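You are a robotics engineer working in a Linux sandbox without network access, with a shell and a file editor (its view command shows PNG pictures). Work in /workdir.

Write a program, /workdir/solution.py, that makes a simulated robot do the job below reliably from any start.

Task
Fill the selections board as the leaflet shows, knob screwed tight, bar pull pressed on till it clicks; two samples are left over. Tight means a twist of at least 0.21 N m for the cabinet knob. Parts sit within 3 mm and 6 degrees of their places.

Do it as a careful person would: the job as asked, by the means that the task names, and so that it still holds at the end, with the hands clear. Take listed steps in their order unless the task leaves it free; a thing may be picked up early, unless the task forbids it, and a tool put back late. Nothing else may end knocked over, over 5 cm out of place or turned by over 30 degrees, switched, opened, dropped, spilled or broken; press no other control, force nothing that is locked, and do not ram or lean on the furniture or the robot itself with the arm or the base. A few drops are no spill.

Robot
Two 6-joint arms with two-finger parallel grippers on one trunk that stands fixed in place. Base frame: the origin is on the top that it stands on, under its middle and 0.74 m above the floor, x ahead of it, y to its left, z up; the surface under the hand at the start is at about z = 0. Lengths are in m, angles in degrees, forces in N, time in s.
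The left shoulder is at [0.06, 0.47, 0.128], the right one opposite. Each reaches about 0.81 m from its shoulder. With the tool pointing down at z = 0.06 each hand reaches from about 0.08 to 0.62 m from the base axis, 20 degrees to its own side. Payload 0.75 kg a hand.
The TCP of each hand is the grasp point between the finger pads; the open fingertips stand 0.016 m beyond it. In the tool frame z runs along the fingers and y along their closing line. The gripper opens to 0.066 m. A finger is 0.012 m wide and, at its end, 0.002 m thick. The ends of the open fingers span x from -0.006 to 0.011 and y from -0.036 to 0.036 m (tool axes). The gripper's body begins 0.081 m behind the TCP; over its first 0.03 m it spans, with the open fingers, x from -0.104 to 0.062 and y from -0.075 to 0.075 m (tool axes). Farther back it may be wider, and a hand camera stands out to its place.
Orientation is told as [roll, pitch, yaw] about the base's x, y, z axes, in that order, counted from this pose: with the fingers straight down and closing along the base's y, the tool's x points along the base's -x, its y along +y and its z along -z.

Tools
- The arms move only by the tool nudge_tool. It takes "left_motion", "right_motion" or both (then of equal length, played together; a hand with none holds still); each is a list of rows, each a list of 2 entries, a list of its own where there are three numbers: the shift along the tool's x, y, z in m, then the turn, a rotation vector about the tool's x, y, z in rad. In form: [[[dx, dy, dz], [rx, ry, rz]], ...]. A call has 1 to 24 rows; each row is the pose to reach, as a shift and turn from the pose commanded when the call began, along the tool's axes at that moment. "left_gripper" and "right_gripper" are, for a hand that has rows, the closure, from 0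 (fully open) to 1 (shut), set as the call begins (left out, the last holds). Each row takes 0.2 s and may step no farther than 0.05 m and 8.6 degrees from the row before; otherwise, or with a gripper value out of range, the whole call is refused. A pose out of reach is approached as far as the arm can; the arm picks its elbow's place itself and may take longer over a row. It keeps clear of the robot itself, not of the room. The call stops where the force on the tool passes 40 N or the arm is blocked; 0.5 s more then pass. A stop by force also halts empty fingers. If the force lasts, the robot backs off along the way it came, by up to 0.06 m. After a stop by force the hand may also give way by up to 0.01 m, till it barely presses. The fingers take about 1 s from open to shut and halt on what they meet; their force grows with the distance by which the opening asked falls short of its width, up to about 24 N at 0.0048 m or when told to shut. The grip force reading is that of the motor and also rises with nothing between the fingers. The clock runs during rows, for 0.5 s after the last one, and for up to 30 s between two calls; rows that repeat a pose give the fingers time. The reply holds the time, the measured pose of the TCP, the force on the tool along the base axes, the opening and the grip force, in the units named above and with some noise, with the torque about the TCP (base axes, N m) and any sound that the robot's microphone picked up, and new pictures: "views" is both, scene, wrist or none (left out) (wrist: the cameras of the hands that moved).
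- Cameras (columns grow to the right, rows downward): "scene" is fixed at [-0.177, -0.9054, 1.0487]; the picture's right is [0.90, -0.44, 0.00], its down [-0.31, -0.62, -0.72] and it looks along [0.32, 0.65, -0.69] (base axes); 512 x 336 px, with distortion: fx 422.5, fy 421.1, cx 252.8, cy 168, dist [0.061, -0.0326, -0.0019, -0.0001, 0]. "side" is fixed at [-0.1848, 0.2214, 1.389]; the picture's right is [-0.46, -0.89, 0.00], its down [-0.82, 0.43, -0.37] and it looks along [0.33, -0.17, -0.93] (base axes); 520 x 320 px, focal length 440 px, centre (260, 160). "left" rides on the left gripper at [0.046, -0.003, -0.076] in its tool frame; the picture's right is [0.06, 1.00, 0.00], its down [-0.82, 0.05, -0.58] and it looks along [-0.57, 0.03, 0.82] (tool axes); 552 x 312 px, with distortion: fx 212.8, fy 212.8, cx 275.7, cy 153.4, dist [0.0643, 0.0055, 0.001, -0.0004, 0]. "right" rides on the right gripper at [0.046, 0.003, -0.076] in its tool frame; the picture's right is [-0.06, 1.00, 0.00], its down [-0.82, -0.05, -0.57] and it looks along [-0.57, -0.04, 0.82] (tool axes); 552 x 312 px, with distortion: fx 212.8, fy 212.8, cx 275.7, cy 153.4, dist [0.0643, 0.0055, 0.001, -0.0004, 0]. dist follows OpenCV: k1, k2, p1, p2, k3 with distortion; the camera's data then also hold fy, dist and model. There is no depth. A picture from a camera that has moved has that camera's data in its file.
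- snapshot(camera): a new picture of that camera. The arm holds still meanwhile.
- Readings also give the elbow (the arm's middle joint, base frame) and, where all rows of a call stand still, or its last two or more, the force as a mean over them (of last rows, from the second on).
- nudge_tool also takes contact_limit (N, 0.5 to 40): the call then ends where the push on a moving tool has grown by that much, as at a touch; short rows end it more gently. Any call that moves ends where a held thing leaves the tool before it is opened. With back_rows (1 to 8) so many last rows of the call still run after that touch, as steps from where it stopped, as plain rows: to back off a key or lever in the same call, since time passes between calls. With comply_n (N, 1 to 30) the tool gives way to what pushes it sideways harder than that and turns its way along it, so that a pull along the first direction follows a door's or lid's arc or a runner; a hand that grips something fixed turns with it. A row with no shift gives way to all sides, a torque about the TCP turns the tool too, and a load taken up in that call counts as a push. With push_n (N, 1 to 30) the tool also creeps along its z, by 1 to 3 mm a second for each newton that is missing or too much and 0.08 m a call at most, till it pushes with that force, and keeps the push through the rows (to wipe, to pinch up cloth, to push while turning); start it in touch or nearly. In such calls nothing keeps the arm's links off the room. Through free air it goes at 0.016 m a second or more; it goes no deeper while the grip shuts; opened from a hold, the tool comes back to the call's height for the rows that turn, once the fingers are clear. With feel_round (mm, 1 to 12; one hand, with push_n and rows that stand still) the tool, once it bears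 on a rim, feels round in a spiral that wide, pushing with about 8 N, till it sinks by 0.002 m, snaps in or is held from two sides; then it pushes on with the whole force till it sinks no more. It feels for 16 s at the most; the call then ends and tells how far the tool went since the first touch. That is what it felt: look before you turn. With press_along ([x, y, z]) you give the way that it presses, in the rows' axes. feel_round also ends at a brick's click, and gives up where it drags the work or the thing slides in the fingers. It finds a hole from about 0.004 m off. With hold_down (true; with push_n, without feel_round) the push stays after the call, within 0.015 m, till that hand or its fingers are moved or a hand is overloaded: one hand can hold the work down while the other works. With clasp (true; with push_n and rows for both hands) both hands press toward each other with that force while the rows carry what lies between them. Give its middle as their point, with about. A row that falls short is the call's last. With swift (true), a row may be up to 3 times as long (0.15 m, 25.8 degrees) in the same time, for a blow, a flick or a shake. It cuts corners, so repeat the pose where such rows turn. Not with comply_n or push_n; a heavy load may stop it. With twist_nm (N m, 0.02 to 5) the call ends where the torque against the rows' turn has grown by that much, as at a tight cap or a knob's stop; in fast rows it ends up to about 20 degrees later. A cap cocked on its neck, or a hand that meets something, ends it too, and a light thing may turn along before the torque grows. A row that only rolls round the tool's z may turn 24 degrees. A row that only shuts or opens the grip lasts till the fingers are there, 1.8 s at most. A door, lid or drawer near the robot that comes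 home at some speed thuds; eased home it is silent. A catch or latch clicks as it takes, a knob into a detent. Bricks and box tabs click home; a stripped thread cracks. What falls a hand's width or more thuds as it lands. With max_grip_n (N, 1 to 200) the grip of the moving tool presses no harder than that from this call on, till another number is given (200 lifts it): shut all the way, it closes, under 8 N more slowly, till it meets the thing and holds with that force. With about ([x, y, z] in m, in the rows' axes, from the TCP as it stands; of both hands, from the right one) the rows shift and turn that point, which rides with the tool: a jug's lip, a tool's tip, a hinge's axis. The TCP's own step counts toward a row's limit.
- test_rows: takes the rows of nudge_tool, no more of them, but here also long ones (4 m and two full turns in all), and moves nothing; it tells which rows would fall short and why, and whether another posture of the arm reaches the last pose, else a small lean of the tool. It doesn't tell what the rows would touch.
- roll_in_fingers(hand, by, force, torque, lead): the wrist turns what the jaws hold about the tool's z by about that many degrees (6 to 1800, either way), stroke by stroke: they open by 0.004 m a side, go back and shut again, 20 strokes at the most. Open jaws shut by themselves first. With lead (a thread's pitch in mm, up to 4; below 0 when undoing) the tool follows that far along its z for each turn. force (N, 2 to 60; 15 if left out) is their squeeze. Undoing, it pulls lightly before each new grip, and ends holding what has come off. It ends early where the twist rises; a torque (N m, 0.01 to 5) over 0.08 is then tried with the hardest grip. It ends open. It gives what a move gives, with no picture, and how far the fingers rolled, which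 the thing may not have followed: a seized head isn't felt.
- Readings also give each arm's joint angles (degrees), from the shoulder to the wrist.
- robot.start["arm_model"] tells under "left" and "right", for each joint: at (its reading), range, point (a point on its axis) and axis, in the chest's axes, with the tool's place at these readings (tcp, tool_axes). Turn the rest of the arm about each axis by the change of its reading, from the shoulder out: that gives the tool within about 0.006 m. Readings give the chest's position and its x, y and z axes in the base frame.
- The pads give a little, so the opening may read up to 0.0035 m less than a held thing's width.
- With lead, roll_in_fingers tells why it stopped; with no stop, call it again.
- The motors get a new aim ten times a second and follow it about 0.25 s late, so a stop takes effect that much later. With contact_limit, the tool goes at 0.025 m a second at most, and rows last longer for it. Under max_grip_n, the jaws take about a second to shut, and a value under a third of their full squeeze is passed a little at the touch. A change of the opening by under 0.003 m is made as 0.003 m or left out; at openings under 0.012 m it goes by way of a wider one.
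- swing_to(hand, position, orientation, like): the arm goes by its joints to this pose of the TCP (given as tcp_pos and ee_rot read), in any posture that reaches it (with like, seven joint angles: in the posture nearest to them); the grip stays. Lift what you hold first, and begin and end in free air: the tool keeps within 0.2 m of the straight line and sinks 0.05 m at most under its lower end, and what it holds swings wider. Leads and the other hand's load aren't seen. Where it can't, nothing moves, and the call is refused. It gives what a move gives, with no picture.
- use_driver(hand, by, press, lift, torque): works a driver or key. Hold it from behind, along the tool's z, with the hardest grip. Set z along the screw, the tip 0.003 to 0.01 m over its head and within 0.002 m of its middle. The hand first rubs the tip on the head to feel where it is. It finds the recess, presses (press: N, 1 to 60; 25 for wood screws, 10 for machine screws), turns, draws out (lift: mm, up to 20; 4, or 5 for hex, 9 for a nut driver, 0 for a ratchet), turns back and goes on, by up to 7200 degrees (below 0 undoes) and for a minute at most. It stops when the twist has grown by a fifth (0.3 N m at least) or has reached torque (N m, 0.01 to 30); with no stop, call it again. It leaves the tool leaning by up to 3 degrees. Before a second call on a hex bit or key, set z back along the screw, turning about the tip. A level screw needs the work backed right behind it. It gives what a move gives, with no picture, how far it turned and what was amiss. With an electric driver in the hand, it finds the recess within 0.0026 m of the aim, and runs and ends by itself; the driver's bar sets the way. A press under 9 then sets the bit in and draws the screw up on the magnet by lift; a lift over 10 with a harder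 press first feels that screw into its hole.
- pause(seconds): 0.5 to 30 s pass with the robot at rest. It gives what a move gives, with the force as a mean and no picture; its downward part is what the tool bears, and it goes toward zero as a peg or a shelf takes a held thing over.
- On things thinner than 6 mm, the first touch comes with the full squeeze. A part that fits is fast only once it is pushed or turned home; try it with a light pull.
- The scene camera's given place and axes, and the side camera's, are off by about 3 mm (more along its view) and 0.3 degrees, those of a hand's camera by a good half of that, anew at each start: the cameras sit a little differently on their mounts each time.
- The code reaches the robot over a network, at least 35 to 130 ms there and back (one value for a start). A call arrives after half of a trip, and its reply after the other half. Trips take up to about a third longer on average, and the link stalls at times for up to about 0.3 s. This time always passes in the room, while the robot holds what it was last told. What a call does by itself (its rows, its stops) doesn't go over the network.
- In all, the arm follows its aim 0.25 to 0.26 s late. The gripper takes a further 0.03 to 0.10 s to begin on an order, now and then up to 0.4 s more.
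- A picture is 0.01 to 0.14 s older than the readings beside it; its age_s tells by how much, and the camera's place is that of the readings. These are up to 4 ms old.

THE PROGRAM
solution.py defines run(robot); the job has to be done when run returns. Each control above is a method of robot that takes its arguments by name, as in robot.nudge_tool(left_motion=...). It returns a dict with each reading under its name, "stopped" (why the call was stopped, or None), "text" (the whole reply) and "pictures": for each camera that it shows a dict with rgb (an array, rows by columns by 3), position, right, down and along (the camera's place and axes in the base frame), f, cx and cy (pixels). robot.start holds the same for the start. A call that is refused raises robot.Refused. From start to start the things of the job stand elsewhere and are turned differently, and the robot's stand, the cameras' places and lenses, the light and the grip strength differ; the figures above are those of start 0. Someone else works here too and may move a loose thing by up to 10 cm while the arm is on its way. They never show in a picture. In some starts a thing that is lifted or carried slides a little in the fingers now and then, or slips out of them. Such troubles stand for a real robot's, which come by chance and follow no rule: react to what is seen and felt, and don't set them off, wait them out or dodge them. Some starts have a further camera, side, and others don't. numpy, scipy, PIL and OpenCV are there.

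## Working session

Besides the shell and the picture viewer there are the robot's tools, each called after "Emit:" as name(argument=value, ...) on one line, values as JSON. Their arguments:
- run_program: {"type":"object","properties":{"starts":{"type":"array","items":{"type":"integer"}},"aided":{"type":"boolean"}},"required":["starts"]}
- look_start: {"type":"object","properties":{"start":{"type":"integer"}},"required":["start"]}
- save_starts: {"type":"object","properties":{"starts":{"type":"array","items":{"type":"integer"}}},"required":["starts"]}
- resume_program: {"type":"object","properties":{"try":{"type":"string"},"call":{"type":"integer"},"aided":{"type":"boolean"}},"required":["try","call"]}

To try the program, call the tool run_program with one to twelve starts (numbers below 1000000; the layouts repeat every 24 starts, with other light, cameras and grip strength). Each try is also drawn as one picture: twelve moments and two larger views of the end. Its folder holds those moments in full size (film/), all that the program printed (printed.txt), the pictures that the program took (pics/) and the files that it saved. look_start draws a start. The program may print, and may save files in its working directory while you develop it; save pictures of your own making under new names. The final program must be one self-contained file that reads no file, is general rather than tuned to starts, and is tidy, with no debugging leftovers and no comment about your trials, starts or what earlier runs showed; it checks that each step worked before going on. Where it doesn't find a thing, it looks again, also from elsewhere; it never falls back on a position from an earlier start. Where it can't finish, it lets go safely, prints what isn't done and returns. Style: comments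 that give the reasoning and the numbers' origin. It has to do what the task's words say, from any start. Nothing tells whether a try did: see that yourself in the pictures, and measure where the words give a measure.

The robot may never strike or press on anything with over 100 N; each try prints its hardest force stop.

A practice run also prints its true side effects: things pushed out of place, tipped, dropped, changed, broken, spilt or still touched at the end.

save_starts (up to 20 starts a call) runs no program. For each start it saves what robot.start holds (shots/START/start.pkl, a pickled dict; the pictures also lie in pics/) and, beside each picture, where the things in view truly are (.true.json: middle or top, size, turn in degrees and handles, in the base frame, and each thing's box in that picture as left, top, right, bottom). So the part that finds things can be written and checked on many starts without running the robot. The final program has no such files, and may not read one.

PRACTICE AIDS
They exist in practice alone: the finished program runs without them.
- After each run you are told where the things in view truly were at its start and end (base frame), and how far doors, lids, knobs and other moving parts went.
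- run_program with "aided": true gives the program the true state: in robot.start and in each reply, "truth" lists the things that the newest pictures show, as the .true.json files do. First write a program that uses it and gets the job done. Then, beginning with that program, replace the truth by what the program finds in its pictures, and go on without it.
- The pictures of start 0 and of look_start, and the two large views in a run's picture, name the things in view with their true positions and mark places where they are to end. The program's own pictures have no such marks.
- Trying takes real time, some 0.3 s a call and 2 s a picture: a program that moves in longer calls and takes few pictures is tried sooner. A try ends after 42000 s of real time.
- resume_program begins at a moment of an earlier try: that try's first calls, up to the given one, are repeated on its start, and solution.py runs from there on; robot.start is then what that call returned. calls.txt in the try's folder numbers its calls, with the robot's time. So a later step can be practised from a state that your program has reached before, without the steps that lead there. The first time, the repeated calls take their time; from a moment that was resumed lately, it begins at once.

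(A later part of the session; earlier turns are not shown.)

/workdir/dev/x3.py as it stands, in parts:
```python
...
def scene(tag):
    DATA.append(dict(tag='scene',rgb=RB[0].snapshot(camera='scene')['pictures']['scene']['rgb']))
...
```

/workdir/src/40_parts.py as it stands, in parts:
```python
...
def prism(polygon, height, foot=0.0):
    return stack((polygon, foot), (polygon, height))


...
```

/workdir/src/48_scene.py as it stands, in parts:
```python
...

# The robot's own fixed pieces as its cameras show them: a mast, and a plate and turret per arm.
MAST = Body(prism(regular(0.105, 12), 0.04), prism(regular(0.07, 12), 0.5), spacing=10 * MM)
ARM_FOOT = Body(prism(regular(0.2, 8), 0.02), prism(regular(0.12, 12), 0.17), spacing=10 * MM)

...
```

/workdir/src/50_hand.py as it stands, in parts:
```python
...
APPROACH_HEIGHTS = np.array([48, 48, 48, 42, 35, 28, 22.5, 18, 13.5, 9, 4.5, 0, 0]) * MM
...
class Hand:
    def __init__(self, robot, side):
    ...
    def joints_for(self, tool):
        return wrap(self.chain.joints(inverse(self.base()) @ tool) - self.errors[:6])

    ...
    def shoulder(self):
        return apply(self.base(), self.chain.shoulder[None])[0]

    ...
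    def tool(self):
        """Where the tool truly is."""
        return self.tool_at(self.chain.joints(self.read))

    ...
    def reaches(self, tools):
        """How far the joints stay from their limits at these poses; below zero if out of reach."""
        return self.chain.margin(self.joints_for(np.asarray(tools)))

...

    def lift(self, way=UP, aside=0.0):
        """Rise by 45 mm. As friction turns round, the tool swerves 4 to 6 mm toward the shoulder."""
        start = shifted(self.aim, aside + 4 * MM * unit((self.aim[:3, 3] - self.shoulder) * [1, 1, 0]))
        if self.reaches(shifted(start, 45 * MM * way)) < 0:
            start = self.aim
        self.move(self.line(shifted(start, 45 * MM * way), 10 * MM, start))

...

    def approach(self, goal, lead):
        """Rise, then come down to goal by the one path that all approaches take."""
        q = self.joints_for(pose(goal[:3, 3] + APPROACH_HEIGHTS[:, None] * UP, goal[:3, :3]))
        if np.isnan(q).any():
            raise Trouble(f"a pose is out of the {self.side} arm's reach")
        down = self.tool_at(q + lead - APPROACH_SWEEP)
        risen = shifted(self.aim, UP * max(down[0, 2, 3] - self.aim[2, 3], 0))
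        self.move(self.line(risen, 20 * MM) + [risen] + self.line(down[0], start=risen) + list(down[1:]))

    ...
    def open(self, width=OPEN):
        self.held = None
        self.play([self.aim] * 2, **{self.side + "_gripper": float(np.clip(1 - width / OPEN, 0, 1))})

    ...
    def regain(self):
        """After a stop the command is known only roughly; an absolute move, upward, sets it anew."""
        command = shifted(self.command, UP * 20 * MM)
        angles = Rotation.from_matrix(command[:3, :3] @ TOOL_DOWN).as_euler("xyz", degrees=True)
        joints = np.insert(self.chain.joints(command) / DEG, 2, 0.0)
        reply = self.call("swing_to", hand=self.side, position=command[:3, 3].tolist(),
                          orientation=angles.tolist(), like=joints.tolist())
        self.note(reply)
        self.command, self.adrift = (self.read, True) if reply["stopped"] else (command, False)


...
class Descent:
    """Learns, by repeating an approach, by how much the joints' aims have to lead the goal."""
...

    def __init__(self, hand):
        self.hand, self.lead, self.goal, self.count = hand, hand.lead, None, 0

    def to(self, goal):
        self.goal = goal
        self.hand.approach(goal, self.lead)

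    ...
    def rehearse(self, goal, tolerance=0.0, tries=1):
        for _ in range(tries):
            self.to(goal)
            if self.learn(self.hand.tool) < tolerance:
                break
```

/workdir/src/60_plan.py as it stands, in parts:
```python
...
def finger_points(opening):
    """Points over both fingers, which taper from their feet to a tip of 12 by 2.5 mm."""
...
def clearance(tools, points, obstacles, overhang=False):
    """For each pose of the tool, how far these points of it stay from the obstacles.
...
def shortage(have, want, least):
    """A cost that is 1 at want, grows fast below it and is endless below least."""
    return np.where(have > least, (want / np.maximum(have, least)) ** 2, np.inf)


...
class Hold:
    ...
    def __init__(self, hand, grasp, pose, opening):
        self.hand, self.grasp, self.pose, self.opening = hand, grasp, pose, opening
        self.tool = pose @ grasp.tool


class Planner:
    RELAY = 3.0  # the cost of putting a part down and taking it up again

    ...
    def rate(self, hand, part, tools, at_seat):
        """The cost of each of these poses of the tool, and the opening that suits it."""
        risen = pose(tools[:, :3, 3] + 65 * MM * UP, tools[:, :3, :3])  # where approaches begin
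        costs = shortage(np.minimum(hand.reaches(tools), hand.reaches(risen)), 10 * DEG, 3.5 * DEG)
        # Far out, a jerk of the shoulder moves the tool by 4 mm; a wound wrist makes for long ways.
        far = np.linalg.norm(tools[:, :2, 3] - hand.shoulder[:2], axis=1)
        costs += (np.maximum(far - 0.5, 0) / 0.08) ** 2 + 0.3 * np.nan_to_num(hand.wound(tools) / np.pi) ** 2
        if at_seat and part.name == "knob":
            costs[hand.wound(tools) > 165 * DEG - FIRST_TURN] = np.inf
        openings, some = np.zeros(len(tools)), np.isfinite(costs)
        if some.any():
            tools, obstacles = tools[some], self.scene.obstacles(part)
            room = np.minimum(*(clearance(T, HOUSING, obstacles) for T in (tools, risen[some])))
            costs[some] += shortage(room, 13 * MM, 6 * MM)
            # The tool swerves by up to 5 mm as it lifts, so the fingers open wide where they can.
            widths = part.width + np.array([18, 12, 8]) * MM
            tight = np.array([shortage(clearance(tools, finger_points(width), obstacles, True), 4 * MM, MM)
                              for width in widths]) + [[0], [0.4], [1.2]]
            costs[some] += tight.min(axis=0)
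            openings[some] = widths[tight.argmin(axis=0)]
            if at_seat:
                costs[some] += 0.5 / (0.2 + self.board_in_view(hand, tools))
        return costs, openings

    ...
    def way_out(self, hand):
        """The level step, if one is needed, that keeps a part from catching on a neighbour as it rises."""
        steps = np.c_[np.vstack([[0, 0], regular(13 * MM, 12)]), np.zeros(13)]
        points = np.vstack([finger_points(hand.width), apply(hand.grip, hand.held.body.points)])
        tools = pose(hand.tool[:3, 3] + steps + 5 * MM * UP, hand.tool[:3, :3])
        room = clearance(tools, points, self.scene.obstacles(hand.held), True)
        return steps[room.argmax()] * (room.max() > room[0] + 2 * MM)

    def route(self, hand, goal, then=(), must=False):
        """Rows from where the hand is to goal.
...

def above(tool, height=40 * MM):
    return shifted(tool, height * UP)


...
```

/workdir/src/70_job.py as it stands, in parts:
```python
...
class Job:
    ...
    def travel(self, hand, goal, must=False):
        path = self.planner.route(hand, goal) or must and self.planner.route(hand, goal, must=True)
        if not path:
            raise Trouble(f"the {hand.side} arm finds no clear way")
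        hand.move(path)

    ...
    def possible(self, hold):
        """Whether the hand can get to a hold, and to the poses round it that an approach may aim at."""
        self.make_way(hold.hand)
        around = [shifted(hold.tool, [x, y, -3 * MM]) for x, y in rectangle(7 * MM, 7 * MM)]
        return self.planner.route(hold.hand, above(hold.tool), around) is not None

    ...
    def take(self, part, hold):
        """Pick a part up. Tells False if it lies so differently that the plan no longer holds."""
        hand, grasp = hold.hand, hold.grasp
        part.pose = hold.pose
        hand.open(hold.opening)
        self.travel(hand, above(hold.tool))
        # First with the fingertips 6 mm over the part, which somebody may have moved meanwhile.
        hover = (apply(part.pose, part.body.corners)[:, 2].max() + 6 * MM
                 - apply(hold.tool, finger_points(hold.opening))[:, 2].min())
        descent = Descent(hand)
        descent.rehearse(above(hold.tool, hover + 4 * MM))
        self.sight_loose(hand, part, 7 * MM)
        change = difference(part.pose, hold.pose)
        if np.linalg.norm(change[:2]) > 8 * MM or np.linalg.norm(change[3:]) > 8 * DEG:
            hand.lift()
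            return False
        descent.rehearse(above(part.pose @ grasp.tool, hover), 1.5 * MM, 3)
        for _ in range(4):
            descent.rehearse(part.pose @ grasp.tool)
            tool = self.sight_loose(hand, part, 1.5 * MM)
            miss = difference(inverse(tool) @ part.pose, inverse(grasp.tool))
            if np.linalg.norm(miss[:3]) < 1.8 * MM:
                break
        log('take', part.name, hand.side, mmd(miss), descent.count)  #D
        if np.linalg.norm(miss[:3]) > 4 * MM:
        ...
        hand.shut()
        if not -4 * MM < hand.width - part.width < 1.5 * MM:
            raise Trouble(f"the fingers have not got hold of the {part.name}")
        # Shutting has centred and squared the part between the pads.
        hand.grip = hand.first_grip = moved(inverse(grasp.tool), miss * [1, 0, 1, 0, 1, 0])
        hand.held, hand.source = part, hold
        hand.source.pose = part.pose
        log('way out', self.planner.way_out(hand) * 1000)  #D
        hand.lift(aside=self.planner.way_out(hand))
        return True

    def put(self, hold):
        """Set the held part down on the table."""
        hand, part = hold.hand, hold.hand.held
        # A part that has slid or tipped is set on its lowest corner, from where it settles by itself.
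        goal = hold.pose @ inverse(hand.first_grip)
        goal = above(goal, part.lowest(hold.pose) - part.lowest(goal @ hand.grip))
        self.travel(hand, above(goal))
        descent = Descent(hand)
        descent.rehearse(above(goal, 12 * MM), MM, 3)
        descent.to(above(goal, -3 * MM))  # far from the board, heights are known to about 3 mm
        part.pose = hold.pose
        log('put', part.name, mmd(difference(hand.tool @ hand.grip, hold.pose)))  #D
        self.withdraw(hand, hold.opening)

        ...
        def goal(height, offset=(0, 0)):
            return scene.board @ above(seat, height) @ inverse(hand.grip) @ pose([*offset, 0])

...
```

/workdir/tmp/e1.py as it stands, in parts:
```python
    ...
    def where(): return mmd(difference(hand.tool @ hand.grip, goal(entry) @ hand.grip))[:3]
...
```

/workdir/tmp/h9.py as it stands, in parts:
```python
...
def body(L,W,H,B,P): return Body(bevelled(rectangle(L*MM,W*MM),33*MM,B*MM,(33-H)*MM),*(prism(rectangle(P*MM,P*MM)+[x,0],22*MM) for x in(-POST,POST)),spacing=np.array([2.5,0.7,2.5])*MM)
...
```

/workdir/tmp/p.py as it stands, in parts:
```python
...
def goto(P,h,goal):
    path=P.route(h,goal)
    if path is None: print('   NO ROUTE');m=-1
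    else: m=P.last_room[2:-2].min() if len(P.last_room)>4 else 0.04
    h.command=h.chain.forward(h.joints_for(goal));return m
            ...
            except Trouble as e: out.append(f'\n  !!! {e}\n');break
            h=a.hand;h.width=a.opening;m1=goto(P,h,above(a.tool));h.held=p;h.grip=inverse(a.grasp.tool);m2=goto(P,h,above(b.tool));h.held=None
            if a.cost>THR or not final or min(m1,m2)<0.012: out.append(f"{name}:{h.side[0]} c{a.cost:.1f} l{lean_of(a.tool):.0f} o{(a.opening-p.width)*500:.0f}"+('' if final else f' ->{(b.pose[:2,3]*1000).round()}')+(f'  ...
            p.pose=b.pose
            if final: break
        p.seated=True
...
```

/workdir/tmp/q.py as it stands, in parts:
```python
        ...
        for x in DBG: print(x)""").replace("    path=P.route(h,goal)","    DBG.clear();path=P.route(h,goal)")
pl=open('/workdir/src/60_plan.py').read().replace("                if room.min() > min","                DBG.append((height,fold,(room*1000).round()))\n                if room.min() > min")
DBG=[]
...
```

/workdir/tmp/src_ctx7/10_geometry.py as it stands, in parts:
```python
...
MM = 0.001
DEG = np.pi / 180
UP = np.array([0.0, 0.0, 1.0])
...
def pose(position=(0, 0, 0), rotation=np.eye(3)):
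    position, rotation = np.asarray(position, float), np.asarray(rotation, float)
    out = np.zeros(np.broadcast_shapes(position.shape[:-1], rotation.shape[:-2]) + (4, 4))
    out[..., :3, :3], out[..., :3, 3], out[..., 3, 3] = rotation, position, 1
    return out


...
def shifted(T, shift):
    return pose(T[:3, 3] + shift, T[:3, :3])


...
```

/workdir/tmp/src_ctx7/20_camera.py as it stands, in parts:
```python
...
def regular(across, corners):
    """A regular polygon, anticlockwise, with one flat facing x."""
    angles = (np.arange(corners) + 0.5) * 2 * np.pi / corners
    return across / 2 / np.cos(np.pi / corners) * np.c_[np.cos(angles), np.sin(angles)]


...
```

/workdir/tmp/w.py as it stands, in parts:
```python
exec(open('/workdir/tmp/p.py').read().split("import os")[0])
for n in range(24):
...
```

```bash
cd /workdir && cat src/10_geometry.py && sed -n 1,140p src/40_parts.py
```

```text
import cv2
import numpy as np
from scipy.spatial.transform import Rotation

MM = 0.001
DEG = np.pi / 180
UP = np.array([0.0, 0.0, 1.0])
TOOL_DOWN = np.diag([-1.0, 1.0, -1.0])  # the tool's axes at roll = pitch = yaw = 0


# --------------------------------------------------------------------------------------
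# Geometry. A pose is a 4 x 4 matrix; most helpers also take stacks of them.
# --------------------------------------------------------------------------------------
def pose(position=(0, 0, 0), rotation=np.eye(3)):
    position, rotation = np.asarray(position, float), np.asarray(rotation, float)
    out = np.zeros(np.broadcast_shapes(position.shape[:-1], rotation.shape[:-2]) + (4, 4))
    out[..., :3, :3], out[..., :3, 3], out[..., 3, 3] = rotation, position, 1
    return out


def inverse(T):
    back = np.swapaxes(T[..., :3, :3], -1, -2)
    return pose(-(back @ T[..., :3, 3:])[..., 0], back)


def apply(T, points):
    return points @ np.swapaxes(T[..., :3, :3], -1, -2) + T[..., None, :3, 3]


def turn(axis, angle):
    """Rotation about axis 0, 1 or 2."""
    c, s = np.cos(angle), np.sin(angle)
    i, j = (axis + 1) % 3, (axis + 2) % 3
    out = np.zeros(np.shape(angle) + (3, 3))
    out[..., axis, axis] = 1
    out[..., i, i], out[..., i, j], out[..., j, i], out[..., j, j] = c, -s, s, c
    return out


def rotation_of(vector):
    return Rotation.from_rotvec(vector).as_matrix()


def vector_of(rotation):
    return Rotation.from_matrix(rotation).as_rotvec()


def moved(T, step, pivot=None):
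    """T shifted by step[:3] and turned by step[3:] about pivot, all in the outer frame."""
    step = np.asarray(step, float)
    pivot = T[:3, 3] if pivot is None else pivot
    spin = rotation_of(step[..., 3:])
    return pose(pivot + spin @ (T[:3, 3] - pivot) + step[..., :3], spin @ T[:3, :3])


def shifted(T, shift):
    return pose(T[:3, 3] + shift, T[:3, :3])


def difference(A, B):
    """The step for which moved(B, step) is A."""
    spin = A[..., :3, :3] @ np.swapaxes(B[..., :3, :3], -1, -2)
    return np.concatenate([A[..., :3, 3] - B[..., :3, 3], vector_of(spin)], axis=-1)


def flat_pose(x, y, z, yaw):
    return pose(np.stack(np.broadcast_arrays(x, y, z), axis=-1), turn(2, yaw))


def yaw_of(T):
    return np.arctan2(T[1, 0], T[0, 0])


def tool_axes(yaw, lean=0.0):
    """Fingers down, yawed, then leaning toward the side that the hand's camera looks to."""
    return turn(2, yaw) @ turn(1, -lean) @ TOOL_DOWN


def wrap(angle, period=2 * np.pi):
    return (angle + period / 2) % period - period / 2


def unit(v):
    return v / (np.linalg.norm(v, axis=-1, keepdims=True) + 1e-12)


class Chain:
    """Closed-form kinematics of one arm: turret, two links in a plane, spherical wrist."""

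    MOVING = [0, 1, 3, 4, 5, 6]  # the third of the seven listed joints is a dummy

    def __init__(self, start, side):
        model = start["arm_model"][side]
        points = np.array(model["point"])
        upper = points[3] - points[1]
        self.mirror = np.sign(model["axis"][0][2])
        self.shoulder = points[1] + start["chest position"]
        self.upper = np.linalg.norm(upper)
        self.fore = np.linalg.norm(points[5] - points[3])
        self.hand = np.linalg.norm(model["tcp"] - points[5])
        self.limits = np.array(model["range"])[self.MOVING] * DEG
        # The elbow stands a little ahead of the line that the shoulder's reading tells.
        outward = turn(2, self.mirror * model["at"][0] * DEG)[:, 0]
        self.bend = np.arctan2(upper @ outward, upper[2]) - model["at"][1] * DEG

    def forward(self, q):
        q = np.moveaxis(np.asarray(q, float), -1, 0)
        turret = turn(2, self.mirror * q[0])
        upper = turret @ turn(1, q[1] + self.bend)
        fore = turret @ turn(1, q[1] + q[2])
        tool = fore @ turn(2, self.mirror * q[3]) @ turn(1, q[4]) @ turn(2, self.mirror * q[5])
        return pose(self.shoulder + self.upper * upper[..., 2] + self.fore * fore[..., 2]
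                    + self.hand * tool[..., 2], tool)

    def joints(self, T):
        """Joint angles with the elbow up and the wrist bent down; NaN where out of reach."""
        wrist = T[..., :3, 3] - self.hand * T[..., :3, 2] - self.shoulder
        out, up = np.hypot(wrist[..., 0], wrist[..., 1]), wrist[..., 2]
        azimuth = np.arctan2(wrist[..., 1], wrist[..., 0])
        cosine = (out**2 + up**2 - self.upper**2 - self.fore**2) / (2 * self.upper * self.fore)
        elbow = np.arccos(np.where(abs(cosine) <= 1, cosine, np.nan))
        lift = np.arctan2(out, up) - np.arctan2(self.fore * np.sin(elbow),
                                                self.upper + self.fore * np.cos(elbow))
        rest = turn(1, -lift - elbow) @ turn(2, -azimuth) @ T[..., :3, :3]
        return np.stack([self.mirror * azimuth, lift - self.bend, elbow + self.bend,
                         self.mirror * np.arctan2(rest[..., 1, 2], rest[..., 0, 2]),
                         np.arccos(np.clip(rest[..., 2, 2], -1, 1)),
                         self.mirror * np.arctan2(rest[..., 2, 1], -rest[..., 2, 0])], axis=-1)

    def margin(self, q):
        """How far the joints are from their limits, a straight elbow and a straight wrist."""
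        low, high = self.limits.T.copy()
        low[2], low[4] = self.bend + 8 * DEG, 15 * DEG
        low[3], high[3] = -100 * DEG, 100 * DEG
        return np.nan_to_num(np.minimum(q - low, high - q).min(axis=-1), nan=-1.0)


# --------------------------------------------------------------------------------------
# The parts: their colours and shapes, and fitting them to pictures
# --------------------------------------------------------------------------------------
# Mean and spread of log brightness, warmth and greenness, each against the table's own.
# Taken that way they hold for every camera and light. Shade makes the first spread wide.
COLOURS = {
    "table": ((-0.15, 0.01, 0.0), (0.3, 0.04, 0.012)),
    "board": ((-0.4, -0.25, -0.05), (0.3, 0.04, 0.015)),
    "other": ((-0.5, 0.0, 0.0), (1.0, 0.5, 0.15)),
    "oak": ((-0.33, 0.41, 0.03), (0.22, 0.08, 0.02)),
    "walnut": ((-0.95, 0.31, -0.05), (0.22, 0.08, 0.02)),
    "marble": ((0.0, -0.14, -0.04), (0.22, 0.04, 0.012)),
    "granite": ((-1.35, -0.1, -0.06), (0.35, 0.09, 0.025)),
    "ash": ((-0.5, -0.12, -0.04), (0.18, 0.04, 0.012)),
    "teal": ((-0.58, -0.72, 0.21), (0.25, 0.15, 0.05)),
    "orange": ((-0.47, 0.68, -0.08), (0.25, 0.13, 0.025)),
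    "green": ((-0.5, -0.08, 0.18), (0.25, 0.05, 0.025)),
    "blue": ((-0.85, -0.72, -0.1), (0.3, 0.1, 0.025)),
    "yellow": ((-0.35, 0.74, 0.25), (0.22, 0.09, 0.025)),
    "pink": ((-0.33, 0.17, -0.19), (0.22, 0.07, 0.025)),
    "brass": ((-0.6, 0.7, 0.16), (0.4, 0.12, 0.025)),
}


def table_colour(views):
    """The logs of the table's colour, from the pictures' steep looks at the board's surroundings."""
    grid = np.mgrid[-0.16:0.16:0.01, -0.35:0.35:0.01, 0:1].reshape(3, -1).T
    grid = grid[(abs(grid[:, :2]) > np.array(BOARD_SIZE) / 2 + 15 * MM).any(axis=1)]
    values = []
    for view in views:
        uv = view.project(grid)
        steep = view.clear(uv) & (unit(view.pose[:3, 3] - grid)[:, 2] > 0.6)
        values.append(sample(view.logs(), uv[None])[0][steep])
    return np.median(np.concatenate(values), axis=0)


def read_colours(view, table):
    """Give a view the chance of each colour at each pixel, and channels for finding edges."""
    logs = cv2.GaussianBlur(view.logs(), (0, 0), 0.7) - np.float32(table)
    fits = {}
    for name, (mean, spread) in COLOURS.items():
        distance = (((logs - np.float32(mean)) / np.float32(spread)) ** 2).sum(axis=-1)
        fits[name] = (1 + distance / 5) ** -4 / np.float32(np.prod(spread))
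    total = sum(fits.values())
    # Glare pales the glossy parts, brass can look like oak, and yellow in shade like brass.
    passes_for = {"teal": {"other": 0.7}, "orange": {"other": 0.5}, "yellow": {"brass": 0.5},
                  "brass": {"oak": 0.7, "other": 0.4}}
    if view.pose[2, 3] < 0.2:  # this low, the gripper's shadow makes marble as grey as ash
        passes_for["marble"] = {"ash": 1.0}
    view.chances = {name: (fit + sum(share * fits[kin] for kin, share in passes_for.get(name, {}).items()))
                    / total for name, fit in fits.items()}
    r, g, b = np.moveaxis(view.rgb.astype(np.float32) / np.float32(np.exp(table[0])), -1, 0)
    view.opponents = np.dstack([(r + g + b) / 3, 1.5 * (r - b), 2 * g - r - b])


class Body:
    """A union of convex pieces, each given by rings of corners, anticlockwise, from below."""

    def __init__(self, *pieces, spacing=2.5 * MM):
        self.pieces = [grid.reshape(-1, 3) for grid in pieces]
        self.corners = np.concatenate(self.pieces)
        self.low, self.high = self.corners.min(axis=0), self.corners.max(axis=0)
        self.middle = (self.low + self.high) / 2
        self.radius = np.linalg.norm(self.corners - self.middle, axis=1).max()
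        rows, self.planes = [], []
        for grid, corners in zip(pieces, self.pieces):
            ahead = np.roll(grid, -1, axis=1)
            walls = unit(np.cross(ahead[1:] - grid[1:], grid[1:] - grid[:-1]))
            cap = np.broadcast_to(UP, walls[:1].shape)
            faces = np.concatenate([-cap, walls, cap])
            level = (grid, ahead, faces[:-1], faces[1:])
            rising = (grid[:-1], grid[1:], np.roll(walls, 1, axis=1), walls)
            for group in (level, rising):
                for a, b, one, other in zip(*(x.reshape(-1, 3) for x in group)):
                    count = max(1, int(np.linalg.norm((b - a) / spacing)))
                    rows += [(a + (k + 0.5) / count * (b - a), unit(b - a), one, other)
                             for k in range(count)]
            normals = np.vstack([-UP, walls.reshape(-1, 3), UP])
            self.planes.append((normals, (corners @ normals.T).max(axis=0)))
        # Points along all edges, each with the edge's direction and the two faces that meet there.
        self.points, self.tangents, self.one, self.other = np.array(rows).transpose(1, 0, 2)

    def distances(self, points):
        """How far each point is from the body, a little less off its corners; below zero inside."""
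        return np.min([(points @ normals.T - offsets).max(axis=-1) for normals, offsets in self.planes], axis=0)

    def pierced(self, points, eye, beyond, margin=-0.2 * MM):
        """Whether the sight lines to points meet a piece before them, or (beyond) anywhere."""
        hit = np.zeros(len(points), bool)
        for normals, offsets in self.planes:
            gap, rate = offsets + margin - normals @ eye, (points - eye) @ normals.T + 1e-12
            enter = np.where(rate < 0, gap / rate, 0).max(axis=1)
            leave = np.where(rate > 0, gap / rate, np.inf if beyond else 1).min(axis=1)
            hit |= enter < leave
        return hit

    def edges(self, eye):
        """The outline (label 1) and the sharp creases (label 0) as seen from eye."""
        sight = eye - self.points
        one, other = (sight * self.one).sum(axis=1) > 0, (sight * self.other).sum(axis=1) > 0
        outline = (one != other) & ~self.pierced(self.points, eye, True)
        crease = (one & other & ((self.one * self.other).sum(axis=1) < 0.9)
                  & ~self.pierced(self.points, eye, False))
        across = unit(np.cross(self.tangents, sight))
        across *= np.sign((across * (self.one + self.other)).sum(axis=1, keepdims=True))
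        return Edges(self.points, self.tangents, across, outline.astype(int))[outline | crease]

    def tops(self, eye, up, gap):
        """Points gap inside the rims of the upturned faces that are seen from eye."""
        face, beside = np.vstack([self.one, self.other]), np.vstack([self.other, self.one])
        points = np.vstack([self.points, self.points])
        cosine = (face * beside).sum(axis=1, keepdims=True)
        keep = ((face @ up > 0.8) & ((unit(eye - points) * face).sum(axis=1) > 0.2)
                & (cosine[:, 0] < 0.9))
        points = (points - gap * unit(beside - cosine * face))[keep]
        return points[~self.pierced(points, eye, False)]


def stack(*rings):
    """A piece of a body from (polygon, height) pairs."""
    return np.array([np.c_[polygon, np.full(len(polygon), z)] for polygon, z in rings])


def prism(polygon, height, foot=0.0):
    return stack((polygon, foot), (polygon, height))


def bevelled(polygon, height, bevel, foot=0.0):
    """A prism with its upper and lower edges bevelled; the polygon's corners must be alike."""
    sides = unit(np.roll(polygon, -1, axis=0) - polygon)
    before = np.roll(sides, 1, axis=0)
    inner = polygon + bevel * unit(sides - before) / np.sqrt((1 + sides[0] @ before[0]) / 2)
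    return stack((inner, foot), (polygon, foot + bevel), (polygon, height - bevel), (inner, height))


def disc(diameter):
    return regular(diameter, 32)


class Part:
```

```bash
cd /workdir && sed -n 220,232p runs/029_start46/log.txt | cut -c1-220; ls runs/029_start46/pics | awk -F_ '$1>=320 && $1<=420' | tr '\n' ' '; grep -nE "^ ?33[0-9]" runs/029_start46/moves.txt | cut -c1-260 | head -20; python3 -c "
from PIL import Image
im=Image.open('runs/029_start46/pics/000_scene.png');print(im.size)
im.resize((im.width*2,im.height*2),Image.LANCZOS).save('tmp/a.png')"
```

```text
327   fit [ 0.3 -0.1  0.2 -1.2 -1.3  0.1] 0.75 1.7
327 seated teal [ 0.3 -0.1  0.2 -1.  -1.3  0.2] 1.76 rise 0.9 
329 plan orange right 6.2 lean -30 -30 open [50. 60.] True [-15.  -3. 143.   6.  69.   7.  56.  37.  76.  32.  71.  75.]
334    lead [ 2.9  2.8  1.3  0.7 -0.6 -0.1] [-0.09  0.36  0.36 -0.57 -0.2   0.38]
335 loose orange [-0.   0.  -0.8  0.  -0.  -1.2] 1.62
336 !! nudge_tool ["right hand out of reach, approached as far as the arm can: row 5 (row 5: the arm would meet the robot's body; short by 0.007 m and 1.0 degrees)"]
336 TROUBLE the right arm was stopped: it fell short 
338 !! swing_to ["stopped (right hand): the arm was blocked (hand on the robot's body); the commanded pose is now the measured one"]
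344 find board [ 0.2  0.2 -0.1  0.  -0.  -0.1] 0.8968609865470852
403 survey [222.4  36.    0. ] ash:[ 55. 310.   1.]1.6 orange:[-117. -424.   -0.]1.9 green:[-273. -276.   -0.]1.9 blue:[  21. -478.   -1.]2.0 yellow:[  26. -379.    0.]1.9 pink:[ -83. -300.   -1.]1.8 backplate:[ 139. -27
406 refused orange 0 12 4
409 refused orange 0 10 4
409 TROUBLE no hand can take the orange from where it is to its place 
320_left.json 320_left.png 323_left.json 323_left.png 334_right.json 334_right.png 337_right.json 337_right.png 341_right.json 341_right.png 344_right.json 344_right.png 347_right.json 347_right.png 349_right.json 349_right.png 351_right.json 351_right.png 362_right.json 362_right.png 365_right.json 365_right.png 368_right.json 368_right.png 377_right.json 377_right.png 386_left.json 386_left.png 390_left.json 390_left.png 393_left.json 393_left.png 396_left.json 396_left.png 400_left.json 400_left.png 403_left.json 403_left.png 406_left.json 406_left.png 409_left.json 409_left.png 412_left.json 412_left.png 415_left.json 415_left.png 190:330 491.6 nudge r 2 {'right_gripper': 0.242} [0.2772, 0.0249, 0.0767] [6.8, 17.3, 0.6] 0.0499 []
191:332 496.9 nudge r 23 {} [0.3397, -0.3926, 0.1094] [10.9, 3.0, -1.5] 0.0499 []
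192:333 500.5 nudge r 15 {} [0.2002, -0.4846, 0.0693] [1.5, -0.9, 4.5] 0.0499 []
193:334 504.2 nudge r 16 {} [0.2015, -0.4826, 0.0466] [1.0, -0.7, 5.1] 0.0499 []
194:336 505.9 nudge r 17 {} [0.1932, -0.4898, 0.0834] [0.4, 0.5, -6.4] 0.0499 ["right hand out of reach, approached as far as the arm can: row 5 (row 5: the arm would meet the robot's body; short by 0.007 m and 1.0 degrees)"]
195:337 507.9 nudge r 2 {'right_gripper': 0.062} [0.1939, -0.4897, 0.0831] [0.9, 1.7, -2.3] 0.0619 []
196:338 508.6 swing r 0 {'hand': 'right', 'position': [0.19320000000000034, -0.4898000000000001, 0.10340000000000014], 'orientation': [1.0000000000000124, 31.399999999999956, -25.59999999999999], 'like': [-16.764851235997835, -14.730308549292246, 0.0, 136.8219
197:339 509.9 nudge r 4 {} [0.1922, -0.4888, 0.1095] [0.2, -0.1, -7.4] 0.0619 []
(512, 336)
```

View /workdir/tmp/a.png

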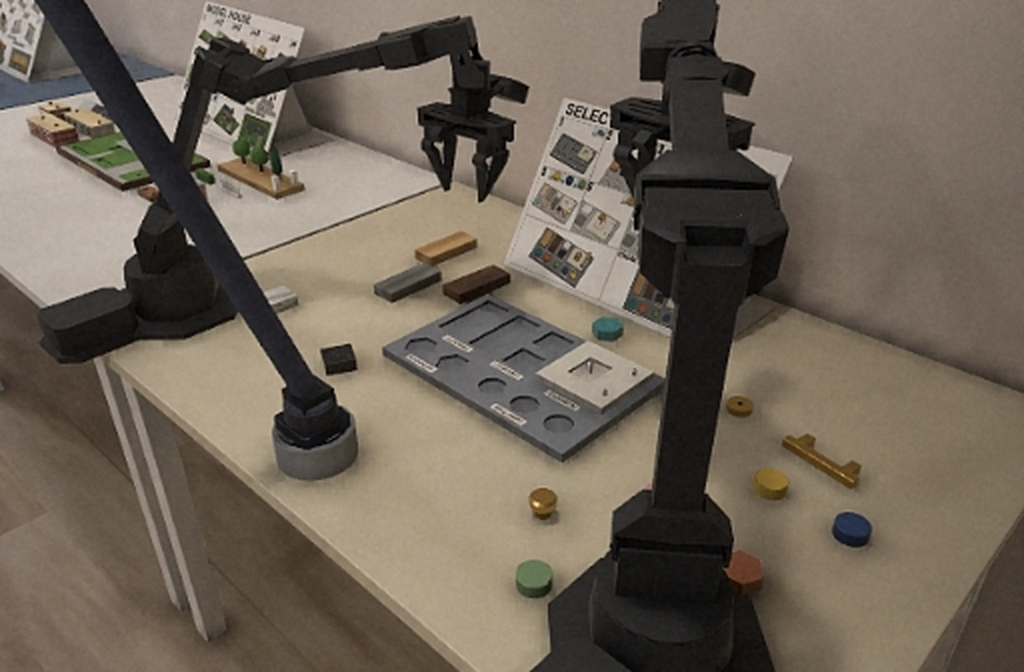

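```bash
cd /workdir && cp -r src tmp/src_ctx8 && grep -n "def regular" -A6 src/*.py && python3 - <<'E'
import re
def sub(f,a,b,n=1):
    s=open(f).read();assert s.count(a)==n,(f,a,s.count(a));open(f,'w').write(s.replace(a,b))
sub('src/48_scene.py','''# The robot's own fixed pieces as its cameras show them: a mast, and a plate and turret per arm.
''','''# The robot's own fixed pieces: a mast, and a foot and turret per arm. The foot is a low plate,
# but the controller keeps the hand out of the space over it up to the turret.
''')
sub('src/48_scene.py','prism(regular(0.2, 8), 0.02)','prism(regular(0.206, 8), 0.09)')
sub('src/50_hand.py','''    def lift(self, way=UP, aside=0.0):
''','''    def way_up(self, tools):
        """The shift for each metre of rise: beside the arm's own foot, out and back along the fingers."""
        out = (tools[..., :3, 3] - self.shoulder) * [1, 1, 0]
        back = tools[..., :3, 2] / tools[..., 2:3, 2]
        slant = (np.linalg.norm(out, axis=-1) < 0.2) & ((back * out).sum(axis=-1) > 0)
        return np.where(slant[..., None], back, UP)

    def lift(self, way, aside=0.0):
''')
sub('src/50_hand.py','''    def approach(self, goal, lead):
        """Rise, then come down to goal by the one path that all approaches take."""
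        q = self.joints_for(pose(goal[:3, 3] + APPROACH_HEIGHTS[:, None] * UP, goal[:3, :3]))
''','''    def approach(self, goal, lead, way):
        """Rise, then come down to goal by the one path that all approaches take."""
        q = self.joints_for(pose(goal[:3, 3] + APPROACH_HEIGHTS[:, None] * way, goal[:3, :3]))
''')
sub('src/50_hand.py','risen = shifted(self.aim, UP * max(','risen = shifted(self.aim, way * max(')
sub('src/50_hand.py','command = shifted(self.command, UP * 20 * MM)','command = shifted(self.command, 20 * MM * self.way_up(self.aim))')
sub('src/50_hand.py','''    def __init__(self, hand):
        self.hand, self.lead, self.goal, self.count = hand, hand.lead, None, 0
''','''    def __init__(self, hand, way=UP):
        self.hand, self.way, self.lead, self.goal, self.count = hand, way, hand.lead, None, 0
''')
sub('src/50_hand.py','self.hand.approach(goal, self.lead)','self.hand.approach(goal, self.lead, self.way)')
sub('src/60_plan.py','''        self.tool = pose @ grasp.tool


class Planner''','''        self.tool = pose @ grasp.tool
        self.way = hand.way_up(self.tool)


class Planner''')
sub('src/60_plan.py','''        risen = pose(tools[:, :3, 3] + 65 * MM * UP, tools[:, :3, :3])  # where approaches begin
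''','''        # Approaches begin 65 mm higher, and at 25 mm they still sweep by about 10 mm.
        midway, risen = (pose(tools[:, :3, 3] + height * hand.way_up(tools), tools[:, :3, :3])
                         for height in (25 * MM, 65 * MM))
''')
sub('src/60_plan.py','''            tight = np.array([shortage(clearance(tools, finger_points(width), obstacles, True), 4 * MM, MM)
                              for width in widths]) + [[0], [0.4], [1.2]]
''','''            tight = np.array([shortage(clearance(tools, fingers, obstacles, True), 4 * MM, MM)
                              + shortage(clearance(midway[some], fingers, self.scene.robot), 10 * MM, 4 * MM)
                              for fingers in map(finger_points, widths)]) + [[0], [0.4], [1.2]]
''')
sub('src/60_plan.py','''def above(tool, height=40 * MM):
    return shifted(tool, height * UP)''','''def above(tool, height=40 * MM, way=UP):
    return shifted(tool, height * way)''')
sub('src/70_job.py','return self.planner.route(hold.hand, above(hold.tool), around) is not None','return self.planner.route(hold.hand, above(hold.tool, way=hold.way), around) is not None')
sub('src/70_job.py','''        self.travel(hand, above(hold.tool))
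''','''        self.travel(hand, above(hold.tool, way=hold.way))
''')
sub('src/70_job.py','''        descent = Descent(hand)
        descent.rehearse(above(hold.tool, hover + 4 * MM))''','''        descent = Descent(hand, hold.way)
        descent.rehearse(above(hold.tool, hover + 4 * MM, hold.way))''')
sub('src/70_job.py','''            hand.lift()
''','''            hand.lift(hold.way)
''')
sub('src/70_job.py','descent.rehearse(above(part.pose @ grasp.tool, hover), 1.5 * MM, 3)','descent.rehearse(above(part.pose @ grasp.tool, hover, hold.way), 1.5 * MM, 3)')
sub('src/70_job.py','hand.lift(aside=self.planner.way_out(hand))','hand.lift(hold.way, self.planner.way_out(hand))')
sub('src/70_job.py','''        self.travel(hand, above(goal))
        descent = Descent(hand)
        descent.rehearse(above(goal, 12 * MM), MM, 3)''','''        self.travel(hand, above(goal, way=hold.way))
        descent = Descent(hand, hold.way)
        descent.rehearse(above(goal, 12 * MM, hold.way), MM, 3)''')
sub('tmp/p.py','goto(P,h,above(a.tool))','goto(P,h,above(a.tool,way=a.way))')
sub('tmp/p.py','goto(P,h,above(b.tool))','goto(P,h,above(b.tool,way=b.way))')
E
cat dev/load.py; THR=4 python3 tmp/p.py 22 18 0 1 11 15
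```

```text
src/20_camera.py:86:def regular(across, corners):
src/20_camera.py-87-    """A regular polygon, anticlockwise, with one flat facing x."""
src/20_camera.py-88-    angles = (np.arange(corners) + 0.5) * 2 * np.pi / corners
src/20_camera.py-89-    return across / 2 / np.cos(np.pi / corners) * np.c_[np.cos(angles), np.sin(angles)]
src/20_camera.py-90-
src/20_camera.py-91-
src/20_camera.py-92-def rim(polygon, z, spacing, side=1, label=0):
import sys,pickle,time,glob;sys.path.insert(0,'/workdir/dev')
for f in sorted(glob.glob('/workdir/src/[0-8]*.py')): exec(compile(open(f).read(),f,'exec'))
from mont import mont
np.set_printoptions(precision=2,suppress=True,linewidth=200)
def view_of(d):
    v=View.__new__(View);v.__dict__.update({k:d[k] for k in('rgb','read','pose','focal','centre','dist','joints','width')});v.hidden=np.zeros(v.rgb.shape[:2],np.uint8);v.mount=d['mount']
    if 'finger_mask' in globals(): v.hidden=finger_mask(v,d['mount'],d['width'])
    return v
def runs(pat='00[89]'):
    for f in sorted(glob.glob(f'/workdir/runs/{pat}_start*/data.pkl')):
        D=pickle.load(open(f,'rb'));T=[d for d in D if d['tag']=='truth'][0]
        yield f.split('/')[-2],D,T['truth'],T['B']
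def short(n): return {'knob backplate':'backplate','cabinet knob':'knob','bar pull':'pull','selections board':'board','selections leaflet':'leaflet'}.get(n,n.split()[0])
def table_of(V):
    g=np.mgrid[-0.16:0.16:0.01,-0.35:0.35:0.01].reshape(2,-1).T;g=g[(abs(g)>[0.125,0.19]).any(1)];P=np.c_[g,0*g[:,0]];o=[]
    for v in V:
        uv=v.project(P);ok=v.clear(uv)&(unit(v.pose[:3,3]-P)[:,2]>0.6)
        if ok.any(): o.append(sample(v.logs(),uv[ok][None])[0])
    return np.median(np.concatenate(o),0)
def prep(v,tab): read_colours(v,tab);return v
def draw(v,part,T,scale=4,half=(60,45)):
    e=seen_edges(part,v,T);uv=v.project(apply(T,e.points));c=np.clip(uv.mean(0),0,[551,311]).astype(int)
    im=np.pad(v.rgb,((200,200),(200,200),(0,0)))[c[1]+200-half[1]:c[1]+200+half[1],c[0]+200-half[0]:c[0]+200+half[0]]
    im=cv2.resize(np.clip(im*1.25,0,255).astype(np.uint8),None,fx=scale,fy=scale,interpolation=cv2.INTER_CUBIC)
    for p,l,k in zip((uv-c+half+0.5)*scale-0.5,e.labels,v.clear(uv)):
        if k: cv2.circle(im,tuple(int(x) for x in np.round(p*16)),14,(255,0,0) if l else (0,255,0),-1,cv2.LINE_AA,4)
    return im
def true_pose(part,t,B):
    c=np.array(t['centre'])-B
    off=90
    return flat_pose(c[0],c[1],0,(t['yaw']+off)*DEG)@part.rests[-1]
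22 6 marble:l c4.3 l-20 o9; orange:r c4.2 l-20 o9; pull:r c9.8 l0 o9 ->[ 132. -408.]; pull:r c6.1 l-36 o9 ->[ 132. -296.]
18 7 teal:r c5.7 l-10 o9 ->[-156.  -32.]; pull:r c9.8 l0 o9 ->[ 148. -306.]; pull:r c6.1 l-36 o9 ->[ 156. -320.]
0 6 teal:r c4.2 l-20 o9; pull:r c6.1 l-36 o9 ->[ 132. -320.]
1 6 marble:l c4.0 l-20 o9; pull:r c6.1 l-36 o9 ->[ 204. -344.]
11 6 oak:l c5.2 l20 o9; teal:r c4.2 l-20 o9; pull:r c6.0 l-36 o9 ->[ 132. -320.]
15 7 teal:r c5.7 l-10 o9 ->[-156.  -32.]; knob:r c5.2 l-10 o9 ->[ 180. -368.]; pull:r c6.2 l-36 o9 ->[ 180. -368.]
```

```bash
cd /workdir && python3 - <<'E'
s=open('tmp/p.py').read()
s=s.replace("            p.pose=b.pose\n","""            r=np.linalg.norm(a.tool[:2,3]-h.shoulder[:2])
            if r<0.2: out.append(f"[{name} r{r*1000:.0f} way{a.way[:2].round(2)} cl{clearance(a.tool[None],finger_points(a.opening),S.robot)[0]*1000:.0f} part{clearance(a.pose[None],p.body.points,S.robot)[0]*1000:.0f} m{h.reaches(a.tool)/DEG:.0f}]")
            p.pose=b.pose
""")
open('tmp/p.py','w').write(s)
E
(THR=9 python3 tmp/p.py 0 1 2 3 4 5 6 7 8 9 10 11 > tmp/o1 &  THR=9 python3 tmp/p.py 12 13 14 15 16 17 18 19 20 21 22 23 > tmp/o2; wait); cat tmp/o1 tmp/o2
```

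```text
0 6 [orange r146 way[0.33 0.15] cl19 part7 m31]; [yellow r195 way[0. 0.] cl19 part10 m29]; pull:r c6.1 l-36 o9 ->[ 132. -320.]
1 6 [marble r156 way[-0.12 -0.34] cl19 part10 m32]; [teal r145 way[0.18 0.32] cl19 part6 m31]; [blue r180 way[ 0.18 -0.01] cl19 part10 m32]; pull:r c6.1 l-36 o9 ->[ 204. -344.]
2 6 [marble r176 way[ 0.12 -0.13] cl19 part10 m30]; teal:r c4.8 l0 o9 ->[-180.  -32.]; [green r192 way[0.06 0.17] cl19 part10 m35]; pull:r c6.1 l-36 o9 ->[ 156. -464.]
3 6 [marble r184 way[ 0.07 -0.16] cl20 part10 m32]; [backplate r155 way[0.32 0.17] cl14 part10 m33]; pull:r c6.2 l-36 o9 ->[ 132. -320.]
4 5 [oak r174 way[ 0.15 -0.09] cl20 part10 m31]; pull:r c6.1 l-36 o9 ->[ 132. -320.]
5 6 pull:r c11.7 l-10 o9 ->[  60. -384.]; [pull r166 way[0.1  0.14] cl9 part10 m27]; pull:r c6.0 l-36 o9 ->[ 132. -320.]
6 5 [oak r195 way[ 0.07 -0.16] cl20 part10 m35]; [marble r189 way[-0.03 -0.17] cl20 part10 m33]; [blue r150 way[0.27 0.24] cl19 part10 m32]; [backplate r193 way[0.16 0.08] cl14 part10 m34]; pull:r c6.2 l-36 o9 ->[ 132. -320.]
7 5 [blue r161 way[-0.02  0.36] cl19 part10 m34]; knob:r c6.4 l-10 o9 ->[ 108. -272.]; pull:r c6.3 l-36 o9 ->[ 132. -320.]
8 5 [backplate r165 way[0.27 0.24] cl14 part10 m35]; pull:r c6.1 l-36 o9 ->[  84. -296.]
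9 5 [blue r141 way[-0.04  0.36] cl19 part10 m30]; [knob r172 way[0. 0.] cl8 part10 m25]; pull:r c6.1 l-36 o9 ->[ 156. -296.]
10 5 [marble r177 way[ 0.36 -0.06] cl20 part10 m37]; [green r165 way[0.25 0.27] cl19 part10 m35]; pull:r c9.1 l-36 o9 ->[ 132. -320.]
11 5 [oak r176 way[-0.1  -0.35] cl5 part10 m29]; [marble r176 way[-0.1  -0.15] cl19 part10 m31]; pull:r c6.0 l-36 o9 ->[ 132. -320.]; [pull r154 way[ 0.72 -0.06] cl15 part10 m41]
12 6 pull:r c9.9 l0 o9 ->[ 100. -282.]; pull:r c6.1 l-36 o9 ->[ 108. -296.]
13 6 [marble r190 way[ 0.03 -0.17] cl20 part10 m34]; [green r145 way[ 0.36 -0.02] cl19 part10 m31]; [backplate r154 way[0.15 0.33] cl14 part10 m33]; pull:r c6.1 l-36 o9 ->[ 156. -416.]
14 6 [yellow r154 way[0.15 0.33] cl19 part10 m33]; [knob r192 way[0. 0.] cl22 part10 m29]; pull:r c6.1 l-36 o9 ->[  84. -296.]
15 7 [oak r192 way[ 0.16 -0.08] cl20 part10 m34]; teal:r c5.7 l-10 o9 ->[-156.  -32.]; knob:r c5.2 l-10 o9 ->[ 180. -368.]; pull:r c6.2 l-36 o9 ->[ 180. -368.]; [pull r177 way[ 0.67 -0.27] cl15 part1 m38]
16 5 [backplate r180 way[0.18 0.02] cl14 part10 m32]; pull:r c6.1 l-36 o9 ->[ 132. -344.]
17 6 [marble r168 way[ 0.36 -0.07] cl20 part10 m36]; teal:r c6.0 l-10 o9 ->[-180. -128.]; [blue r153 way[0.27 0.25] cl19 part10 m32]; [knob r194 way[0. 0.] cl22 part10 m29]; pull:r c9.8 l0 o9 ->[-211. -224.]; pull:r c6.1 l-36 o9 ->[ 108. -296.]
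18 6 teal:r c5.7 l-10 o9 ->[-156.  -32.]; [orange r145 way[0.33 0.16] cl19 part5 m31]; [backplate r138 way[0.03 0.36] cl14 part7 m30]; pull:r c9.8 l0 o9 ->[ 148. -306.]; pull:r c6.1 l-36 o9 ->[ 156. -320.]
19 6 knob:r c5.5 l-20 o9 ->[ 108. -272.]; [knob r169 way[ 0.36 -0.03] cl23 part10 m36]; pull:r c9.8 l0 o9 ->[  84. -408.]; pull:r c6.1 l-36 o9 ->[ 108. -296.]
20 5 [orange r166 way[-0.17  0.32] cl19 part10 m34]; pull:r c6.1 l-36 o9 ->[ 108. -368.]
21 5 [oak r182 way[ 0.18 -0.02] cl20 part10 m33]; [marble r196 way[-0.1  -0.14] cl20 part10 m35]; [orange r167 way[0.28 0.23] cl19 part10 m35]; pull:r c6.1 l-36 o9 ->[ 156. -320.]
22 6 [marble r170 way[ 0.36 -0.04] cl19 part10 m34]; [orange r136 way[ 0.33 -0.15] cl4 part2 m29]; [green r146 way[-0.02  0.36] cl19 part10 m31]; pull:r c9.8 l0 o9 ->[ 132. -408.]; pull:r c6.1 l-36 o9 ->[ 132. -296.]
23 5 [oak r192 way[ 0.17 -0.04] cl20 part10 m35]; [green r175 way[-0.12  0.12] cl19 part10 m31]; [blue r133 way[0.36 0.02] cl13 part1 m29]; pull:r c6.3 l-36 o9 ->[ 132. -320.]
```

```bash
cd /workdir && sed -i 's/slant = (np.linalg.norm(out, axis=-1) < 0.2)/slant = (np.linalg.norm(out, axis=-1) < 0.18)/' src/50_hand.py && dev/mk.sh && cat dev/debug.py
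```

```text
import pickle
np.set_printoptions(precision=2,suppress=True,linewidth=240)
DATA=[];TRUTH={};RB=[None];LOG=open('log.txt','w');B0=[]
def short(n): return {'knob backplate':'backplate','cabinet knob':'knob','bar pull':'pull','selections board':'board','selections leaflet':'leaflet'}.get(n,n.split()[0])
class Rb:
    def __init__(s,robot): s.r=robot;s.start=robot.start;s.Refused=robot.Refused;s.take(robot.start);s.n=0;s.t=0;s.f=open('moves.txt','w')
    def take(s,r):
        for t in r.get('truth') or []: TRUTH[short(t['name'])]=t
        if 'board' in TRUTH and not B0: B0.append(np.array(TRUTH['board']['centre'])*[1,1,0])
        return r
    def __getattr__(s,n):
        def call(**k):
            r=s.take(getattr(s.r,n)(**k));s.n+=1;s.t=r.get('time_s',s.t)
            side='left' if 'left_motion' in k or k.get('hand')=='left' else 'right'
            extra=[l[:250] for l in r['text'].split('\n') if 'joints allow' not in l and 'every row' not in l and not l.startswith(('left_','right_','chest','time','stops so far','picture')) and l]
            if n=='test_rows':
                if extra: print(s.n,n,extra,file=s.f,flush=True)
            elif n!='snapshot':
                print(s.n,r['time_s'],n[:5],side[0],len(k.get(side+'_motion',[])),{a:(round(b,3) if isinstance(b,float) else b) for a,b in k.items() if 'motion' not in a},r[side+'_tcp_pos'],r[side+'_ft_force'],r[side+'_width'],extra,file=s.f,flush=True)
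                if extra: log('!!',n,extra)
            return r
        return call
def log(*a,fit=None):
    print(RB[0].n,*a,file=LOG,flush=True)
    if fit: DATA[-1].setdefault('fits',[]).append(fit)
def mmd(d):
    d=np.array(d,float);return np.r_[d[:3]*1000,d[3:]/DEG].round(1)
def lean_of(T): return round(np.degrees(np.arccos(np.clip(-T[2,2],-1,1)))*np.sign(-T[2,0]+1e-9))
def truth(name):
    t=TRUTH.get(name)
    return f"T{((np.array(t['centre'])-B0[0])*1000).round()} y{t['yaw']} t{t['tilt']}" if t and B0 else ''
def keep(h,view):
    DATA.append(dict(n=RB[0].n,side=h.side,read=view.read,pose=view.pose,tool=view.tool,focal=view.focal,centre=view.centre,dist=view.dist,joints=view.joints,width=h.width,mount=h.mount(),table=h.table,first_grip=h.first_grip,grip=h.grip,held=h.held and h.held.name,board=JOB[0].scene.board if JOB and JOB[0].scene else None,seated=[k for k,p in JOB[0].scene.parts.items() if p.seated] if JOB and JOB[0].scene else []))
def log_survey(S):
    log('survey',S.leaflet is not None and mmd(difference(S.leaflet,pose()))[[0,1,5]],*[f"{k}:{'MISSING' if p.pose is None else (p.pose[:3,3]*1000).round()}"+(f'{p.score:.1f}' if p.pose is not None else '') for k,p in S.parts.items() if not p.seated])
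JOB=[];job_init=Job.__init__
def init(self,robot): JOB.append(self);job_init(self,robot)
Job.__init__=init
run0=run
def run(robot):
    RB[0]=Rb(robot)
    try: run0(RB[0])
    finally: pickle.dump(DATA,open('data.pkl','wb'));print('calls',RB[0].n,'t',RB[0].t)
import io,zlib,base64
class Pk(pickle.Pickler):
    def persistent_id(s,o):
        if o is RB[0]: return 'robot'
        if isinstance(o,type) and globals().get(o.__name__) is o: return o.__name__
class Un(pickle.Unpickler):
    def persistent_load(s,i): return RB[0] if i=='robot' else globals()[i]
def checkpoint(tag,*things):
    S=JOB[0].scene;S.candidates=None;b=io.BytesIO();Pk(b).dump((JOB[0],things,RB[0].n,TRUTH,B0))
    open(f'ck_{RB[0].n}_{tag}.bin','wb').write(zlib.compress(b.getvalue()))
def restore(robot,blob):
    RB[0]=Rb(robot);job,things,n,tr,b0=Un(io.BytesIO(zlib.decompress(base64.b64decode(blob)))).load()
    RB[0].n=n;TRUTH.update(tr);B0[:]=b0;JOB[:]=[job]
    for k,p in make_parts().items(): job.scene.parts[k].body=p.body
    return job,things
def marked(name):
    f=getattr(Job,name)
    def g(self,x,*a,**k):
        part=x if isinstance(x,Part) else x.hand.held
        if part.name in('backplate','knob','pull') or name=='fit': checkpoint(name+'_'+part.name,x)
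        return f(self,x,*a,**k)
    setattr(Job,name,g)
for _n in('fit','set_in','make_fast'): marked(_n)
def finish():
    pickle.dump(DATA,open('data.pkl','wb'));print('calls',RB[0].n)
def log_true(job,hand,view,part,at):
    S=job.scene;b=S.board;T=view.tool@hand.grip
    cam,_,sh=fit_board(view,inverse(b)@view.pose,np.array([2*MM,2*MM,3*MM,.4*DEG,.4*DEG,.4*DEG]),S.seat(part)[:3,3],S.seated()+[(part.body,inverse(b)@T)])
    log('  kin',mmd(difference(T,at)),'seen',mmd(difference(cam@inverse(view.pose)@T,inverse(b)@at)),round(sh,2))
```

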